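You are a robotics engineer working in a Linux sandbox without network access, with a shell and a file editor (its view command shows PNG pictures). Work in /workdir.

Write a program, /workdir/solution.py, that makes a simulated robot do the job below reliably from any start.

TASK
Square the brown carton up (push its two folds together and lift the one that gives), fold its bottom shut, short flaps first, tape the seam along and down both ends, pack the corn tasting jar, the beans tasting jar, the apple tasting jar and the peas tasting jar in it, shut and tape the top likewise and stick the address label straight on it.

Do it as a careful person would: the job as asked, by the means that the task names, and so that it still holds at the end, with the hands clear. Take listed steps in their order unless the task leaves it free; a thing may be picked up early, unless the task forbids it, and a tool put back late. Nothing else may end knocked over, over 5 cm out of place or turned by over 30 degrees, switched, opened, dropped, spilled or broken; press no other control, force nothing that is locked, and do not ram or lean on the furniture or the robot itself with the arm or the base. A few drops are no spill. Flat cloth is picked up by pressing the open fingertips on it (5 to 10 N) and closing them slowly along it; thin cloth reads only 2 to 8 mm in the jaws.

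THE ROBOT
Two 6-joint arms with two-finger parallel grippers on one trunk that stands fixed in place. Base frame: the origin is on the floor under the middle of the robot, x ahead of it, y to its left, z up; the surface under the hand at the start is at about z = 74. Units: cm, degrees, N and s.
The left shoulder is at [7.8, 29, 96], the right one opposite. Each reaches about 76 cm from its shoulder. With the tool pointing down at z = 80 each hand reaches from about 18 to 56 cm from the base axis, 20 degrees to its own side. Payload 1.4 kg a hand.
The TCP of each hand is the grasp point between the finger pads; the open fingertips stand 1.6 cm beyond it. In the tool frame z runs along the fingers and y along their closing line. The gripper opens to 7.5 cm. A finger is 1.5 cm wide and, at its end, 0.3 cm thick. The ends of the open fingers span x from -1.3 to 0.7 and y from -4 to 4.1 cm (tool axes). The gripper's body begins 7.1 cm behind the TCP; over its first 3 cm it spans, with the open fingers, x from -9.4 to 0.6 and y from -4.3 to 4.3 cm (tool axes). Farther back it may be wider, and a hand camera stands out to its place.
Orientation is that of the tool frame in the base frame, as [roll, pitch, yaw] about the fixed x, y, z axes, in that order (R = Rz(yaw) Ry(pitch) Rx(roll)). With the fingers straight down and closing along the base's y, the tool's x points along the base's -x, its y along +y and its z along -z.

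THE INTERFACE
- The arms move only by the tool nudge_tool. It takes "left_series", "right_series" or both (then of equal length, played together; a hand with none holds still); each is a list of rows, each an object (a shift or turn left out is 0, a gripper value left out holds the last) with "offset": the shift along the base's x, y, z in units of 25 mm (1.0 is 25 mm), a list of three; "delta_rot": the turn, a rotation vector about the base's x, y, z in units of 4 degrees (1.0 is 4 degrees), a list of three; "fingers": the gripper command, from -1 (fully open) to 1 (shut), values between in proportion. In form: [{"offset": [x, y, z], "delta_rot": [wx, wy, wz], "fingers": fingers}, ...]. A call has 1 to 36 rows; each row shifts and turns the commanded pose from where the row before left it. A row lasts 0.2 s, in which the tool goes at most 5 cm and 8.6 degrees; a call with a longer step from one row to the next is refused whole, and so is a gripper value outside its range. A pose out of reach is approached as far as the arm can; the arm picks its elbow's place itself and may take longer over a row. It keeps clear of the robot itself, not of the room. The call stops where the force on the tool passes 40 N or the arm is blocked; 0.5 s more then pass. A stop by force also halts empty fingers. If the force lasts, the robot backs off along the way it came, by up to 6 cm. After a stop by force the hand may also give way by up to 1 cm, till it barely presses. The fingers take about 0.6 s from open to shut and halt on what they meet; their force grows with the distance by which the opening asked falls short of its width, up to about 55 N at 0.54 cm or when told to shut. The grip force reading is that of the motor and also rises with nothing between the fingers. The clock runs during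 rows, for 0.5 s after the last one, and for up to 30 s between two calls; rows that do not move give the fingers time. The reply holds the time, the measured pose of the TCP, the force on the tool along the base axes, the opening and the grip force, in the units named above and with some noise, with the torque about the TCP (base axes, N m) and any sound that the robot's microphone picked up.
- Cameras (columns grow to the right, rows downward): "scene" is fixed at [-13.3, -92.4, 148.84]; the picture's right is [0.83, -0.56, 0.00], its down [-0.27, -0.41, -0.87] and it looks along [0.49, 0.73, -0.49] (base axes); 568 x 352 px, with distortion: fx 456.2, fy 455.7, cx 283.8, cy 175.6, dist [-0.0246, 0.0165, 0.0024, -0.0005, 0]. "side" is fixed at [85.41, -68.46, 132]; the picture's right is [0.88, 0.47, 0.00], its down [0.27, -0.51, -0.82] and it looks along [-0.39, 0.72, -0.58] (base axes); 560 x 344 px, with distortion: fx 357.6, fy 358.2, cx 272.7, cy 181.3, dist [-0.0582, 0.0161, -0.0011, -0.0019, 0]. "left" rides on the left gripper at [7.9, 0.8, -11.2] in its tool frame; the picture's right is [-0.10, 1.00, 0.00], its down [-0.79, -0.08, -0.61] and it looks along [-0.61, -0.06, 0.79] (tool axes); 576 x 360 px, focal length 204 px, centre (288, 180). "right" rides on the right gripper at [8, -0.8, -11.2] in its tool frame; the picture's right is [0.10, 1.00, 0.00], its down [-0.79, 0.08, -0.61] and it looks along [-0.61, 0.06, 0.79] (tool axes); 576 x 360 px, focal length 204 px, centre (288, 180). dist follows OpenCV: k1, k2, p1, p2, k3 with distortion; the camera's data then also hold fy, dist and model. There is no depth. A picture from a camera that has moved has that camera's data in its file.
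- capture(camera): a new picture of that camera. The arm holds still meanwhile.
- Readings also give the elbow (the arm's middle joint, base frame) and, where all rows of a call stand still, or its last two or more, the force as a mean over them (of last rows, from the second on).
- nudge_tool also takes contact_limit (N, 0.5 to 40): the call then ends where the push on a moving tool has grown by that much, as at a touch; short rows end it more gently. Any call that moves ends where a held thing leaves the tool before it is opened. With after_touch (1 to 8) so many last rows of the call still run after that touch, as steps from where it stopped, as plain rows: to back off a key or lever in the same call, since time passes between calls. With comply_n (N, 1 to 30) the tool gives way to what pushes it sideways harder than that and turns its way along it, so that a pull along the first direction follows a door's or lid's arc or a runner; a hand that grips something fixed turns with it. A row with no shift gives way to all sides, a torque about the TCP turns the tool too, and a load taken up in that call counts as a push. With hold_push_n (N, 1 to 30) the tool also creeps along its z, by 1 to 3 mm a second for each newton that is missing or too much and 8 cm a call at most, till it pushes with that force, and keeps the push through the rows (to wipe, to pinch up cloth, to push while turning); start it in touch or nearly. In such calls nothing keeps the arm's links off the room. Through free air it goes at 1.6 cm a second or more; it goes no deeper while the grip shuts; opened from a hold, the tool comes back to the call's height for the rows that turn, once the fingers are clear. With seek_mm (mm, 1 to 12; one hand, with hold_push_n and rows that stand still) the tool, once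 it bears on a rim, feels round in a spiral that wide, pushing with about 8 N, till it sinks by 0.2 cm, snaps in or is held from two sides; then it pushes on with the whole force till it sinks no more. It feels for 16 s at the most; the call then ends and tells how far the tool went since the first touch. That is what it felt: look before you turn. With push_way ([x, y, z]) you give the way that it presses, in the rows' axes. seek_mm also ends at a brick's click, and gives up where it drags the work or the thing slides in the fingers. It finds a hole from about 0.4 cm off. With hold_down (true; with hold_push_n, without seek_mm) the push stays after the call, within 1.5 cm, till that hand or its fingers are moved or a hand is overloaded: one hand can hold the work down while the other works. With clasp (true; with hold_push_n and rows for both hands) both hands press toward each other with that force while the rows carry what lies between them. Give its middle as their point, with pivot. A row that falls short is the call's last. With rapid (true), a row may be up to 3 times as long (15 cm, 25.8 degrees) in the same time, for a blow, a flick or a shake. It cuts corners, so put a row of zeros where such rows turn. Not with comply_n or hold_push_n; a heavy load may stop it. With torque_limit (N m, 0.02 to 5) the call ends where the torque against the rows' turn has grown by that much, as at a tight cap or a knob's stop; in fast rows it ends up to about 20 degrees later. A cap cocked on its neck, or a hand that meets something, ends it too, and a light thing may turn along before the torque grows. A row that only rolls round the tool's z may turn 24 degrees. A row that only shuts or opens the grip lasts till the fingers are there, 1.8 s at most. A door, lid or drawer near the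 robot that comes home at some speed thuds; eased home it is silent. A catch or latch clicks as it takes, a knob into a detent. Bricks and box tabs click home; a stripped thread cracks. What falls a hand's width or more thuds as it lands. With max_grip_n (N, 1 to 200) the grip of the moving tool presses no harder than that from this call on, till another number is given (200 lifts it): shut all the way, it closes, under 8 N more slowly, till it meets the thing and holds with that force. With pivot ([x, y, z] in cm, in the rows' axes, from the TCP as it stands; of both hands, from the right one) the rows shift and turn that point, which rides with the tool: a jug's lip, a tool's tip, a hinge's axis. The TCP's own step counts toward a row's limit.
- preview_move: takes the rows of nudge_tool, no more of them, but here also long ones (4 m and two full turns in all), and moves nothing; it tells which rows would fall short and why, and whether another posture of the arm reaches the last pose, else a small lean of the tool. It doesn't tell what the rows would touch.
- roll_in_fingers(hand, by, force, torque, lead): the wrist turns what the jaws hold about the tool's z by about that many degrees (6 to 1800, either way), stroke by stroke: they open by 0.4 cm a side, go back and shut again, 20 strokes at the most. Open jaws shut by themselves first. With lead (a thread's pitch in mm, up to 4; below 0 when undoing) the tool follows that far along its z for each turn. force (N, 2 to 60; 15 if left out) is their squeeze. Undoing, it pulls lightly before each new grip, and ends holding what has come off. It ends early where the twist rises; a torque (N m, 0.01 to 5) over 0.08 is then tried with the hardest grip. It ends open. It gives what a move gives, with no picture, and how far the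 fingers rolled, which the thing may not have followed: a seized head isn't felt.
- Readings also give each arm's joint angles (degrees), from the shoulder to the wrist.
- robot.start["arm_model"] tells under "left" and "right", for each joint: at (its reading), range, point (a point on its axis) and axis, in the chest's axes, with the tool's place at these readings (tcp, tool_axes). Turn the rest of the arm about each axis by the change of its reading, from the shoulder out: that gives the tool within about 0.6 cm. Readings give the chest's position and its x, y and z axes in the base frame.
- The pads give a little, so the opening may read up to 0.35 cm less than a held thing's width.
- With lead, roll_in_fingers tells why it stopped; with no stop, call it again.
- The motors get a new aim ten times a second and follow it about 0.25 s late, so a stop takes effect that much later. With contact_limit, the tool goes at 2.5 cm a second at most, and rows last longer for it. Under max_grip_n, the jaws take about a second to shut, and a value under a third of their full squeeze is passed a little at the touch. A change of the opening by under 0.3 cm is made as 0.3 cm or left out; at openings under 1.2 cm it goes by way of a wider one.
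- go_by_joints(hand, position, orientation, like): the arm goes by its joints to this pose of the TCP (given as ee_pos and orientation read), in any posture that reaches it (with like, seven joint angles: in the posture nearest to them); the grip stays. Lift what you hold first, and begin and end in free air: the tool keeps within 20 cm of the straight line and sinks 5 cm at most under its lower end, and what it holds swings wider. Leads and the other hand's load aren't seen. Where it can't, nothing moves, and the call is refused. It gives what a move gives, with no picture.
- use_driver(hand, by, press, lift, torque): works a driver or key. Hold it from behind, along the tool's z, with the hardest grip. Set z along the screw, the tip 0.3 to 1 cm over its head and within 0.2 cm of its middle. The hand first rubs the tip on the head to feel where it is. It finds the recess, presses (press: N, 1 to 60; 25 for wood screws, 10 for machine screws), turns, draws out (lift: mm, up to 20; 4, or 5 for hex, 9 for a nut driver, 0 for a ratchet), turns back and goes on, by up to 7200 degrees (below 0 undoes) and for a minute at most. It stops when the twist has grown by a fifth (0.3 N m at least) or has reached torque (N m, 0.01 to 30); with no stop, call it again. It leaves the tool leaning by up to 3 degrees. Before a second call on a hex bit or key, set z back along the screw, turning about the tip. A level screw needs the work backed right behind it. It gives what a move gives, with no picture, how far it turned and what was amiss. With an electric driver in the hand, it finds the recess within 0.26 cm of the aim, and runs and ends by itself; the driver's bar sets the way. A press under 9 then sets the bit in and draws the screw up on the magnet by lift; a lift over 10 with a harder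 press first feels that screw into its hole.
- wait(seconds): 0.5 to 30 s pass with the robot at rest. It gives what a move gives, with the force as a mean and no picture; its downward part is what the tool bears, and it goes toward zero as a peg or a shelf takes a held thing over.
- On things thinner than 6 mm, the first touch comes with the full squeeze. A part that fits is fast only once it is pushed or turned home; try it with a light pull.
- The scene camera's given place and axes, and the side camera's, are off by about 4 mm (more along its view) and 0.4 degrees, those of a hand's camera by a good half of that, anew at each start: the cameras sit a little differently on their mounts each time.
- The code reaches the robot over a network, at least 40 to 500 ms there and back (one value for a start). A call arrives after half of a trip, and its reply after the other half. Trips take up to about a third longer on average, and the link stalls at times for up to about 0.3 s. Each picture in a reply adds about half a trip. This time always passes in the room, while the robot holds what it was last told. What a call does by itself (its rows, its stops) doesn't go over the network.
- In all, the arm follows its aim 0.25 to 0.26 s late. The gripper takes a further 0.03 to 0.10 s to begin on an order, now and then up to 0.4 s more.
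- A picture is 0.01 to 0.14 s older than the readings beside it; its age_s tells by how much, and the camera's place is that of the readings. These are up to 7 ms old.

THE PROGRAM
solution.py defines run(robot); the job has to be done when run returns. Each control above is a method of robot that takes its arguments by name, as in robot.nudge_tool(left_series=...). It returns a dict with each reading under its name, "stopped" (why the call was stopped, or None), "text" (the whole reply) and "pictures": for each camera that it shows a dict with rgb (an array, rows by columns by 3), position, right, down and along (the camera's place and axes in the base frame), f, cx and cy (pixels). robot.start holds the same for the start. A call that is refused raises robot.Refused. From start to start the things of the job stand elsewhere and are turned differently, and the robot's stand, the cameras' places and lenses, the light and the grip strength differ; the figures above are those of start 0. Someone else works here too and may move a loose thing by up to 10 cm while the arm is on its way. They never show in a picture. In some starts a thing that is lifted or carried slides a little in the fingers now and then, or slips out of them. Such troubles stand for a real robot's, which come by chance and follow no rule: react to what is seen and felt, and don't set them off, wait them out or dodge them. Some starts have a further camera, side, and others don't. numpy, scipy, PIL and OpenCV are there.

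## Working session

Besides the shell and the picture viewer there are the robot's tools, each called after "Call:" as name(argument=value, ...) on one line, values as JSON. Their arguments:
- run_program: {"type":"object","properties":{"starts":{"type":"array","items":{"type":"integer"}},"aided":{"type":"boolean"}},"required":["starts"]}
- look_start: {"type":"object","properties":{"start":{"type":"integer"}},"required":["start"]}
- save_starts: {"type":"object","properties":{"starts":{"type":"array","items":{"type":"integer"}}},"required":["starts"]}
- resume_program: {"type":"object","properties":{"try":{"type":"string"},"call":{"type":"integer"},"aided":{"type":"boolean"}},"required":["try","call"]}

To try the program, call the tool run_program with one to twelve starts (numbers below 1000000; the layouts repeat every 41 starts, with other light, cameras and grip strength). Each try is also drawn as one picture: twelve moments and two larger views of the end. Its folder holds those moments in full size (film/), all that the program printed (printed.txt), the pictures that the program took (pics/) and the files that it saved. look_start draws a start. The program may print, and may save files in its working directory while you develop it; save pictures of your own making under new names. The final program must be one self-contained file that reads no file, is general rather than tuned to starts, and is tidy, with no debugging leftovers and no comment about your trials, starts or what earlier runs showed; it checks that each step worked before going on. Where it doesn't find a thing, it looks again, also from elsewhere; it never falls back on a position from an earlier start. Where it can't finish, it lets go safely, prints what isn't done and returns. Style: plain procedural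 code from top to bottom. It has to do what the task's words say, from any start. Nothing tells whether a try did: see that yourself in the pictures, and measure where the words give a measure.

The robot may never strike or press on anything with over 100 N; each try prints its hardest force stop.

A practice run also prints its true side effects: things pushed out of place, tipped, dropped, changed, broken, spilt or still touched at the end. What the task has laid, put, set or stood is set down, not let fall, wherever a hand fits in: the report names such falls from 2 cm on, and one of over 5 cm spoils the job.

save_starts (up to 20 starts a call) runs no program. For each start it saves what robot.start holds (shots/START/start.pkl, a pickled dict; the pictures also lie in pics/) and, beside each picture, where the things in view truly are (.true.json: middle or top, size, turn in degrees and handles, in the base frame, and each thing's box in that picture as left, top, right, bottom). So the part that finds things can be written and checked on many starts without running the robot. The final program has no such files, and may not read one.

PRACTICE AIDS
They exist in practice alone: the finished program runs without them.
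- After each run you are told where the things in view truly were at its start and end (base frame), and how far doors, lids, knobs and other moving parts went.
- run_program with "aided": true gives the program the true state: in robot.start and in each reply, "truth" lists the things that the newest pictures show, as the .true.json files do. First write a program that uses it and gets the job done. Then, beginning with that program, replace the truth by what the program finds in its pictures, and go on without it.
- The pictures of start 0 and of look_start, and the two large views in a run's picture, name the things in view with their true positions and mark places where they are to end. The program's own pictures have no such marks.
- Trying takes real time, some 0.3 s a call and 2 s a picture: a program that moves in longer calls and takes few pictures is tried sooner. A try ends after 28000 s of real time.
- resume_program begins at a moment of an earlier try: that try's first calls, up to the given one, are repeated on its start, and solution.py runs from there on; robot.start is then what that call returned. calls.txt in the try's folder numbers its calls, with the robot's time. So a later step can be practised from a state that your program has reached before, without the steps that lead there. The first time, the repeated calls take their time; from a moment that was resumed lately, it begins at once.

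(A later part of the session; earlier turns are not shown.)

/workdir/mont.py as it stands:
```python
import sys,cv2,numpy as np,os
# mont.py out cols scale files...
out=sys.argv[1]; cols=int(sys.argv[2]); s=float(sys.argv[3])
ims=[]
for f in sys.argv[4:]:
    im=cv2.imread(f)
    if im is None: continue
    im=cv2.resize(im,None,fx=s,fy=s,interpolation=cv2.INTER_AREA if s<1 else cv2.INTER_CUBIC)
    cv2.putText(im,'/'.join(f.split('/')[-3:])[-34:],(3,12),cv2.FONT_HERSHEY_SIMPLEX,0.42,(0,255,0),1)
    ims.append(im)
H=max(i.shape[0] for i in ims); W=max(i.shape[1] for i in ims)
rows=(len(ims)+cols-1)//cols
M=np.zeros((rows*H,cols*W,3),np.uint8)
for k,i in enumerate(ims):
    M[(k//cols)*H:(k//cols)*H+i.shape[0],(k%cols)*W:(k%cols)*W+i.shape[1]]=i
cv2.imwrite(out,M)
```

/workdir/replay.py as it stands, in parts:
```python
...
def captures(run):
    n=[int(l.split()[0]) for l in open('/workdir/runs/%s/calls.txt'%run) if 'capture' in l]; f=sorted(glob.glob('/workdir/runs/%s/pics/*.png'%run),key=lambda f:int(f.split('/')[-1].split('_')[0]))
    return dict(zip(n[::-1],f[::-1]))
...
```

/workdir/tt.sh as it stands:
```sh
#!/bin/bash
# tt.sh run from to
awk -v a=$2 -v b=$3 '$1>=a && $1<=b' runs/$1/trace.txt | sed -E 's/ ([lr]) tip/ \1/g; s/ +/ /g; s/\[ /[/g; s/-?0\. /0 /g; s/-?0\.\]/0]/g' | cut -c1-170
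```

```bash
cd /workdir && for s in 119 92; do echo "--- $s"; cut -c1-170 runs/125_start$s/log.txt | head -12; done; ./tt.sh 125_start119 104 126;  ./tt.sh 125_start92 104 122
```

```text
--- 119
== found n46 t73
see 0.45 n86 t159 est 45.4 -28.9 y-95 s91 -1 0 0 -1 | true d0.9 -0.1 0.0 r0 0 0 s92 0 0 0 0
== squared n87 t161
see 0.45 n92 t164 est 45.4 -28.8 y-95 s92 1 -2 0 0 | true d0.9 -0.1 0.0 r0 0 -1 s92 0 0 0 0
see 0.46 n109 t194 est 45.6 -20.0 y-30 s90 2 1 3 -3 | true d1.0 -0.0 0.1 r0 0 1 s90 0 0 0 -6
== stood n110 t196
see 0.40 n125 t220 est 48.0 -21.7 y-30 s88 46 -1 3 -4 | true d1.2 -0.1 0.0 r0 0 0 s89 15 0 1 -6
see 0.30 n134 t246 est 48.0 -21.6 y-32 s91 49 -1 105 -6 | true d1.3 0.1 0.1 r0 0 0 s91 15 0 102 -6
== short n137 t260
see 0.36 n146 t268 est 39.7 -16.7 y-43 s89 81 -1 82 -6 | true d1.3 -0.1 0.1 r0 0 1 s86 18 -2 63 -7
see 0.40 n151 t276 est 40.0 -16.7 y-42 s87 70 -2 81 -3 | true d1.0 -0.1 0.1 r0 0 0 s86 18 -2 63 -7
see 0.39 n166 t301 est 38.2 -17.8 y-17 s89 82 22 85 -6 | true d1.1 -0.1 0.0 r0 0 0 s88 17 2 63 -7
--- 92
== found n46 t71
see 0.39 n86 t147 est 43.6 -14.4 y-126 s92 0 -1 0 -1 | true d0.9 -0.0 0.0 r0 0 0 s92 0 0 0 0
== squared n87 t149
see 0.42 n92 t152 est 43.6 -14.4 y-126 s92 0 0 1 -5 | true d0.9 -0.0 0.0 r0 0 0 s92 0 0 0 0
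see 0.41 n109 t178 est 41.6 -9.8 y-31 s90 1 -6 3 3 | true d1.1 -0.0 0.1 r0 0 2 s89 0 0 0 0
== stood n110 t180
see 0.39 n121 t198 est 44.5 -11.6 y-28 s88 51 -1 -2 3 | true d0.9 0.2 0.1 r0 0 0 s88 14 0 2 0
see 0.39 n130 t219 est 44.8 -12.0 y-28 s86 61 -1 88 4 | true d0.9 0.2 0.1 r0 0 1 s87 12 0 91 0
== short n133 t233
see 0.38 n138 t235 est 44.7 -11.8 y-28 s87 91 2 91 1 | true d0.9 -0.0 0.1 r0 0 1 s87 34 0 98 0
see 0.36 n157 t264 est 41.4 -11.5 y13 s89 83 29 85 0 | true d1.1 -0.2 0.1 r0 0 1 s88 34 1 60 0
FAILED folded n157 RuntimeError("a place is out of the left hand's reach") fold_long_flaps:1535 crease_long_flap:1513 approach:997 travel:412
104 set_jaws r[42.6 -26.3 92. ] d[0 0 0.1] F[1 1 0] T[0 0 0] w4.0
105 stand_up r[40 -24.7 97.4] d[0 0 0.1] F[3 0 1] T[0 0 0] w4.0
106 travel r[39.4 -28.9 93.5] d[-0.1 -0.2 0.1] F[0 0 1] T[0 0 0] w7.5
111 travel l[35.4 -14.4 91.8] d[-0.3 -0.3 -0.2] F[0 1 0] T[0 0 0] w4.5
112 crease_far_flap l[37.4 -15.4 91.3] d[0.2 -0.3 0.8] F[-1 2 0] T[0 0 0] w4.5
113 travel r[51.9 -23.2 97.6] d[0.1 0.2 0.3] F[-1 1 0] T[0 0 0] w7.5
114 crease_far_flap r[53. -24.1 96.5] d[1.1 -0.6 1.2] F[1 -2 11] T[-0.2 -0.3 -0.1] w7.5
115 push_backed r[45.4 -20 88.9] d[-0.3 0 -0.2] F[2 0 0] T[0 0.1 0 ] w7.5 l[37.7 -15.3 91.3] d[0.5 -0.3 0.7] F[-1 0 -1] T[0 0 0] w4.5
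116 crease_far_flap r[51.6 -23.6 95.2] d[-0.2 -0.1 0.1] F[-5 0 -2] T[0 0 0] w7.5
117 crease_far_flap l[35.6 -14.3 91.8] d[0 -0.2 -0.2] F[0 -2 0] T[0 0 0] w4.5
122 travel r[38. -25.1 100.1] d[-0.2 -0.1 -0.1] F[1 1 1] T[0 0 0] w7.5
126 travel r[56.4 -26.4 98.4] d[-0.1 0.1 0 ] F[-4 -1 -1] T[0 0 0] w5.6
104 set_jaws r[38.6 -15.7 92. ] d[0 0.1 0.1] F[0 0 0] T[0 0 0] w4.0
105 stand_up r[36. -14.1 97.4] d[0 0.1 0 ] F[0 0 -1] T[0 0 0] w4.0
106 travel r[33.5 -12.1 95.8] d[0 0.1 0.1] F[1 1 1] T[0 0 0] w7.5
111 travel l[31.8 -3.8 92.2] d[0.1 0.1 0.1] F[0 1 1] T[0 0 0] w4.5
112 crease_far_flap l[34. -5.2 91.7] d[0.7 -0.5 1.1] F[-1 2 1] T[0 0 0] w4.5
113 travel r[48. -13.2 97.5] d[0.1 0.2 0.2] F[0 0 0] T[0 0 0] w7.5
114 crease_far_flap r[48.8 -13.5 96.1] d[0.8 -0.1 0.8] F[3 -1 10] T[-0.2 -0.3 0 ] w7.5
115 push_backed r[41.4 -9.7 88.9] d[-0.3 0 -0.2] F[0 0 1] T[0 0 0] w7.5 l[34. -5.2 91.7] d[0.7 -0.5 1.1] F[0 0 2] T[0 0 0] w4.5
116 crease_far_flap r[47.8 -13.2 95.3] d[0 0.2 0.1] F[-4 -1 -1] T[0 0 0] w7.5
117 crease_far_flap l[31.8 -3.9 92.2] d[0.1 -0.1 0.2] F[0 -2 0] T[0 0 0] w4.5
122 travel r[53.1 -15.9 98.4] d[-0.1 0.1 0.1] F[4 2 1] T[0 0.1 0 ] w5.6
```

```bash
cd /workdir && tail -8 runs/125_start87/log.txt | cut -c1-220; n=$(grep STOP runs/125_start87/log.txt | tail -1 | awk '{print $2}'); ./tt.sh 125_start87 $((n-16)) $n;  tail -5 runs/125_start116/log.txt | cut -c1-220; m=$(grep STOP runs/125_start116/log.txt | tail -1 | awk '{print $2}'); ./tt.sh 125_start116 $((m-6)) $m; grep -E "^ *($((n-12))|$((n-11))|$((n-1))|$n) " runs/125_start87/calls.txt | cut -c1-200;  grep -E "^ *($((m-2))|$((m-1))|$m) " runs/125_start116/calls.txt | cut -c1-200; grep -l "left the tool" runs/*/log.txt runs/*/printed.txt | wc -l; grep -h inhand runs/125*/log.txt | tr '\n' ' '
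```

```text
see 0.42 n230 t385 est 45.5 -11.3 y1 s90 88 52 87 55 | true d0.2 -0.3 -0.2 r-2 0 1 s89 87 52 87 52
see 0.40 n239 t397 est 45.4 -11.1 y5 s90 88 52 87 54 | true d0.3 -0.1 -0.1 r-2 0 0 s89 87 51 87 51
inhand gun 0.47 [-0.1 -0.   0.5] [0. 1. 0.]
see 0.43 n254 t412 est 45.0 -10.8 y6 s93 86 53 87 54 | true d0.7 -0.4 -0.1 r-2 0 -1 s89 87 51 87 51
  STOP 257 stopped in row 8 (right hand): the held thing left the tool; the commanded pose 
FAILED taped n257 RuntimeError('a move was cut short') tape_seam:1857 run_tape:1804 travel:424
== failed n257 t422
end n261 t422 est 45.0 -10.8 y6 s93 90 90 90 90 | true d0.7 -0.5 -0.1 r-2 0 -1 s89 89 81 89 74
241 settle gun 1 [54. -47.7 -7.3] 0.34
241 settle gun 1 [52.9 -49.7 -7.9] 0.55
242 travel r[47.5 -50.6 83.9] d[0 0.2 0.2] F[0 -1 0] T[0 0 0] w4.9
243 settle gun 1 [52.9 -49.8 -7.5] 0.63
244 travel r[47.5 -50.8 83.8] d[0 0.1 0 ] F[-1 2 0] T[0 0 0] w4.9
245 take_gun r[47.6 -50.9 77. ] d[0 0.1 0.1] F[0 0 1] T[0 0 0] w4.9
246 take_gun r[47.5 -51. 74.9] d[0 0 0.2] F[1 0 1] T[0 0 0] w4.9
247 set_jaws r[47.5 -51. 74.8] d[0 -0.1 0.1] F[-1 0 1] T[0.1 0 0 ] w2.2
248 take_gun r[47.3 -50.8 83.7] d[-0.2 0.1 0 ] F[0 0 -4] T[0 0.3 0 ] w2.2
250 travel l[42.6 -11.3 97.2] d[-0.1 0.2 0.1] F[-2 3 0] T[0 0 0] w5.0
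255 travel l[42.2 -11.1 97. ] d[-0.2 0.1 -0.1] F[2 -2 1] T[0 0 0] w5.0
256 run_tape l[43.2 -11.3 90.2] d[0.8 -0.2 -0.5] F[1 0 22] T[-0.4 -0.2 0 ] w5.0
257 travel r[55.2 -32.9 93.6] d[0 0 0] F[0 0 0] T[0 0 0] w0.0
== corn n349 t679
  STOP 356 stopped in row 1 (right hand): the held thing left the tool; the commanded pose 
FAILED beans n356 RuntimeError('a move was cut short') pack_jar:1969 approach:997 travel:424
== failed n356 t691
end n360 t691 est 45.1 -16.0 y5 s89 1 3 -4 -2 | true d0.5 -0.3 0.0 r0 0 0 s89 1 0 -2 ?
350 travel r[37.8 9.4 85.9] d[-0.3 0 0.2] F[1 1 0] T[0 0 0] w7.5
351 settle jar 1 [38.2 9.2 0 ] 0.55
352 travel r[37.8 9.5 85.9] d[-0.3 0.1 0.2] F[-2 -2 0] T[0 0 0] w7.5
353 take_jar r[37.7 9.4 78.3] d[-0.3 0.1 0.1] F[-2 -3 0] T[0 0 0] w7.5
354 set_jaws r[37.7 9.3 78.2] d[-0.2 0 0 ] F[-2 -3 0] T[0 0 0] w5.0
355 take_jar r[37.9 9.5 85.7] d[-0.2 0.1 0 ] F[3 3 1] T[0 0 0] w5.1
356 travel r[38.1 9. 86.3] d[0 0 0] F[0 0 0] T[0 0 0] w0.0
245 404.8 s nudge_tool
246 406.4 s nudge_tool
256 420.4 s nudge_tool
257 422.9 s nudge_tool
354 688.0 s nudge_tool
355 689.9 s nudge_tool
356 691.2 s nudge_tool
14
inhand gun 0.52 [-0.1 -0.   0.1] [ 0. -0.  0.] inhand gun 0.49 [-0.1 -0.1 -0. ] [-0.  0.  0.] inhand gun 0.52 [ 0.1 -0.   0. ] [0. 0. 0.] inhand gun 0.52 [ 0.  -0.1 -0.1] [0. 1. 0.] inhand gun 0.51 [0.  0.  0.1] [-0. -0. -0.] inhand gun 0.52 [ 0. -0. -0.] [-0. -0.  0.] inhand gun 0.43 [ 0.1 -0.  -0.4] [-0.  1. -0.] inhand gun 0.39 [ 0.2 -0.  -0.1] [0. 1. 0.] inhand gun 0.50 [-0.  -0.  -0.1] [ 0. -1.  0.] inhand gun 0.45 [-0.2  0.  -0.2] [ 0.  1. -0.] inhand gun 0.39 [ 0.2  0.  -0.1] [-0.  0. -0.] inhand gun 0.48 [-0. -0.  0.] [ 0. -0.  0.] inhand gun 0.50 [-0.1 -0.1 -0. ] [-0.  1. -0.] inhand gun 0.50 [-0.2 -0.  -0.1] [ 0. -0.  0.] inhand gun 0.49 [ 0.1 -0.1  0.2] [-0.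  0.  0.] inhand gun 0.52 [-0.2 -0.   0.1] [-0.  1. -0.] inhand gun 0.48 [ 0.   0.  -0.1] [ 0. -0. -0.] inhand gun 0.40 [-0.2 -0.1  0.3] [0. 2. 1.] inhand gun 0.50 [-0.1 -0.1  0.1] [0. 1. 0.] inhand gun 0.49 [ 0.1  0.  -0. ] [ 0. -0. -0.] inhand gun 0.55 [-0. -0. -0.] [0. 0. 0.] inhand gun 0.50 [-0.1 -0.   0. ] [-0.  1.  0.] inhand gun 0.50 [ 0.   0.  -0.1] [-0.  0. -0.] inhand gun 0.45 [-0.  0.  0.] [0. 0. 0.] inhand gun 0.56 [ 0.1 -0.  -0.2] [0. 1. 0.] inhand gun 0.55 [ 0.1  0.  -0. ] [-0.  0. -0.] inhand gun 0.55 [-0.1 -0.   0.1] [0. 0. 0.] inhand gun 0.47 [-0.1 -0.   0.5] [0. 1. 0.] 
```

```bash
cd /workdir && sed -n '/== folded /,$p' runs/125_start101/log.txt | cut -c1-150 | head -22; ./tt.sh 125_start101 226 262
```

```text
== folded n178 t379
see 0.43 n188 t393 est 44.7 -18.3 y-36 s89 86 52 89 49 | true d-0.2 -0.2 0.0 r0 0 0 s89 87 52 87 52
see 0.42 n197 t411 est 47.4 -17.0 y-6 s89 87 52 89 54 | true d-0.1 -0.2 0.1 r0 0 -1 s89 87 51 87 51
see 0.37 n203 t418 est 47.3 -16.8 y-6 s91 87 53 89 52 | true d0.0 -0.4 0.0 r0 0 0 s89 87 51 87 51
see 0.41 n212 t435 est 47.9 -16.6 y-3 s89 87 52 85 53 | true d-0.1 -0.3 0.1 r0 0 0 s89 87 51 87 51
inhand gun 0.52 [-0.1 -0.   0.1] [ 0. -0.  0.]
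see 0.44 n225 t454 est 48.4 -16.4 y-3 s89 90 55 89 53 | true d-0.6 -0.5 0.1 r0 0 -1 s89 87 51 87 51
inhand gun 0.49 [-0.1 -0.1 -0. ] [-0.  0.  0.]
see 0.36 n233 t470 est 48.0 -16.8 y-4 s87 90 92 90 93 | true d-0.1 -0.2 0.1 r0 0 0 s89 90 90 90 90
  NOTE 255 heard: snap
inhand gun 0.52 [ 0.1 -0.   0. ] [0. 0. 0.]
see 0.34 n272 t574 est 47.8 -16.7 y-3 s88 90 94 89 94 | true d0.1 -0.2 0.1 r0 0 -1 s89 ? 90 90 90
shown [1.25 0.   0.   0.   0.   0.  ]
shown [1.26 1.3  1.31 1.28 1.19 1.23]
see 0.35 n278 t589 est 47.8 -16.7 y-3 s88 89 95 88 94 | true d0.1 -0.2 0.1 r0 0 -1 s89 ? 90 90 90
shown [ 1.4   1.44  0.   -0.   -0.   -0.  ]
shown [1.25 1.31 1.31 1.28 1.31 1.26]
see 0.39 n280 t600 est 48.1 -16.5 y-4 s90 87 94 84 96 | true d-0.2 -0.3 0.1 r0 0 0 s89 ? 90 90 90
shown [1.36 1.43 0.   0.   0.   0.  ]
shown [1.3  1.21 1.3  1.29 1.32 1.24]
inhand gun 0.52 [ 0.  -0.1 -0.1] [0. 1. 0.]
see 0.39 n301 t636 est 48.1 -16.6 y-4 s90 88 97 84 99 | true d-0.2 -0.2 0.1 r0 0 0 s89 ? 90 90 90
226 travel l[45.9 -16.2 97.4] d[0.1 0.2 0.3] F[0 0 -1] T[-0.1 0 0 ] w5.0
227 run_tape l[47.3 -16.4 90.2] d[1.5 -0.1 -0.4] F[0 1 21] T[-0.2 -0.2 0 ] w5.0
228 travel r[54. -14.5 111.7] d[-0.2 0.1 0 ] F[4 0 -3] T[0 0.3 0 ] w2.2
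234 roll r[57.5 -15.1 103.8] d[-0.4 0.1 -0.1] F[-2 0 -5] T[0.1 0.2 0 ] w2.2
235 roll r[56.9 -15.1 104.1] d[0.3 0.1 0.1] F[8 -1 -2] T[0 -0.6 -0.1] w2.2
236 roll r[54.4 -14.9 107.7] d[0.2 0.1 -0.2] F[5 1 -4] T[0 -0.8 0.1] w2.2
237 roll r[54. -14.8 108.3] d[0.1 0.1 0 ] F[3 1 -5] T[-0.1 -0.6 0.1] w2.2
238 roll r[53.9 -14.8 108.6] d[0.1 0.2 0 ] F[3 1 -3] T[-0.1 -0.5 0.1] w2.2
239 roll r[53.5 -14.6 109.5] d[-0.3 0.4 0.5] F[-1 1 -3] T[-0.1 -0.4 0 ] w2.2
240 roll r[51.2 -14.6 110.2] d[-0.2 0.2 0 ] F[1 -1 1] T[-0.1 -0.1 0 ] w2.2
241 roll r[48.4 -14.4 110.2] d[0.2 0.2 -0.3] F[4 -1 8] T[-0.3 -0.7 0 ] w2.2
242 run_tape l[45.6 -15.9 96.5] d[-0.2 0.5 -0.5] F[-1 2 -2] T[-0.2 -0.2 0.1] w5.0
243 travel l[33.3 27.4 96.3] d[0.3 0 0.1] F[1 0 1] T[0 0 0] w5.0
245 roll r[28.9 -12.8 106.1] d[-0.1 0.3 0 ] F[0 -2 5] T[-0.3 -0.8 -0.1] w2.2
246 travel l[49.3 -13.7 97.2] d[0.1 0 0.1] F[-3 2 -2] T[0 0 0] w3.0
247 run_tape l[49.4 -13.6 92. ] d[0.2 0 0.3] F[0 0 0] T[0 0 0] w3.0
248 run_tape l[48.7 -14.3 89.8] d[-0.5 -0.6 -0.8] F[0 0 24] T[-0.2 -0.3 0 ] w3.0
249 roll r[27.1 -12.7 105.9] d[-0.1 0.3 -0.2] F[1 1 4] T[-0.1 -0.8 0.1] w2.2
250 roll r[25.3 -12.5 104.9] d[-0.5 0.3 -0.9] F[0 -1 -4] T[0.2 0.3 0 ] w2.2
251 roll r[24.2 -12.7 102.5] d[0 0.1 -0.3] F[-7 0 -4] T[0 1.1 -0.1] w2.2
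252 roll r[24.6 -12.7 98.8] d[-0.2 0.1 -0.1] F[-6 0 -2] T[0.1 1.2 -0.1] w2.2
253 roll r[25.7 -12.8 100 ] d[0 0.1 -0.1] F[-5 0 -6] T[0.2 1. 0 ] w2.2
254 roll r[26.5 -12.9 100.5] d[-0.1 0.1 -0.2] F[-6 1 -5] T[0.1 1.1 0 ] w2.2
255 roll r[27.4 -12.9 101.1] d[-0.1 0.1 0 ] F[-6 2 -5] T[0.2 1.1 -0.2] w2.2
256 roll r[28.1 -12.9 110.6] d[0 0.1 -0.2] F[0 1 -6] T[0 0.2 0 ] w2.2
257 run_tape l[49.4 -13.7 97.2] d[0.1 0 0 ] F[0 1 -1] T[0 0 0] w3.0
258 travel l[33.2 27.4 96.5] d[0.3 0 0.3] F[2 0 0] T[0 0 0] w3.0
259 travel r[29.5 -58.2 83.8] d[-0.4 0.3 0.2] F[-1 0 -3] T[0 0.3 0 ] w2.2
261 put_gun_back r[29.5 -58.3 76.8] d[-0.4 0.2 0.2] F[0 0 -4] T[0 0.4 0 ] w2.2
262 put_gun_back r[29.7 -58.3 74.8] d[-0.2 0.2 0.1] F[-1 -1 3] T[0.2 0.2 0.1] w2.2
```

```bash
cd /workdir && cat > tmp/pic.py <<'E'
from replay import *
run=sys.argv[1]; C=captures(run); print(*[C[int(n)] for n in sys.argv[2:]])
E
./py mont.py tmp/a.png 2 1.3 $(./py tmp/pic.py 125_start101 270 272 280 352)
```

```text
(no output)
```

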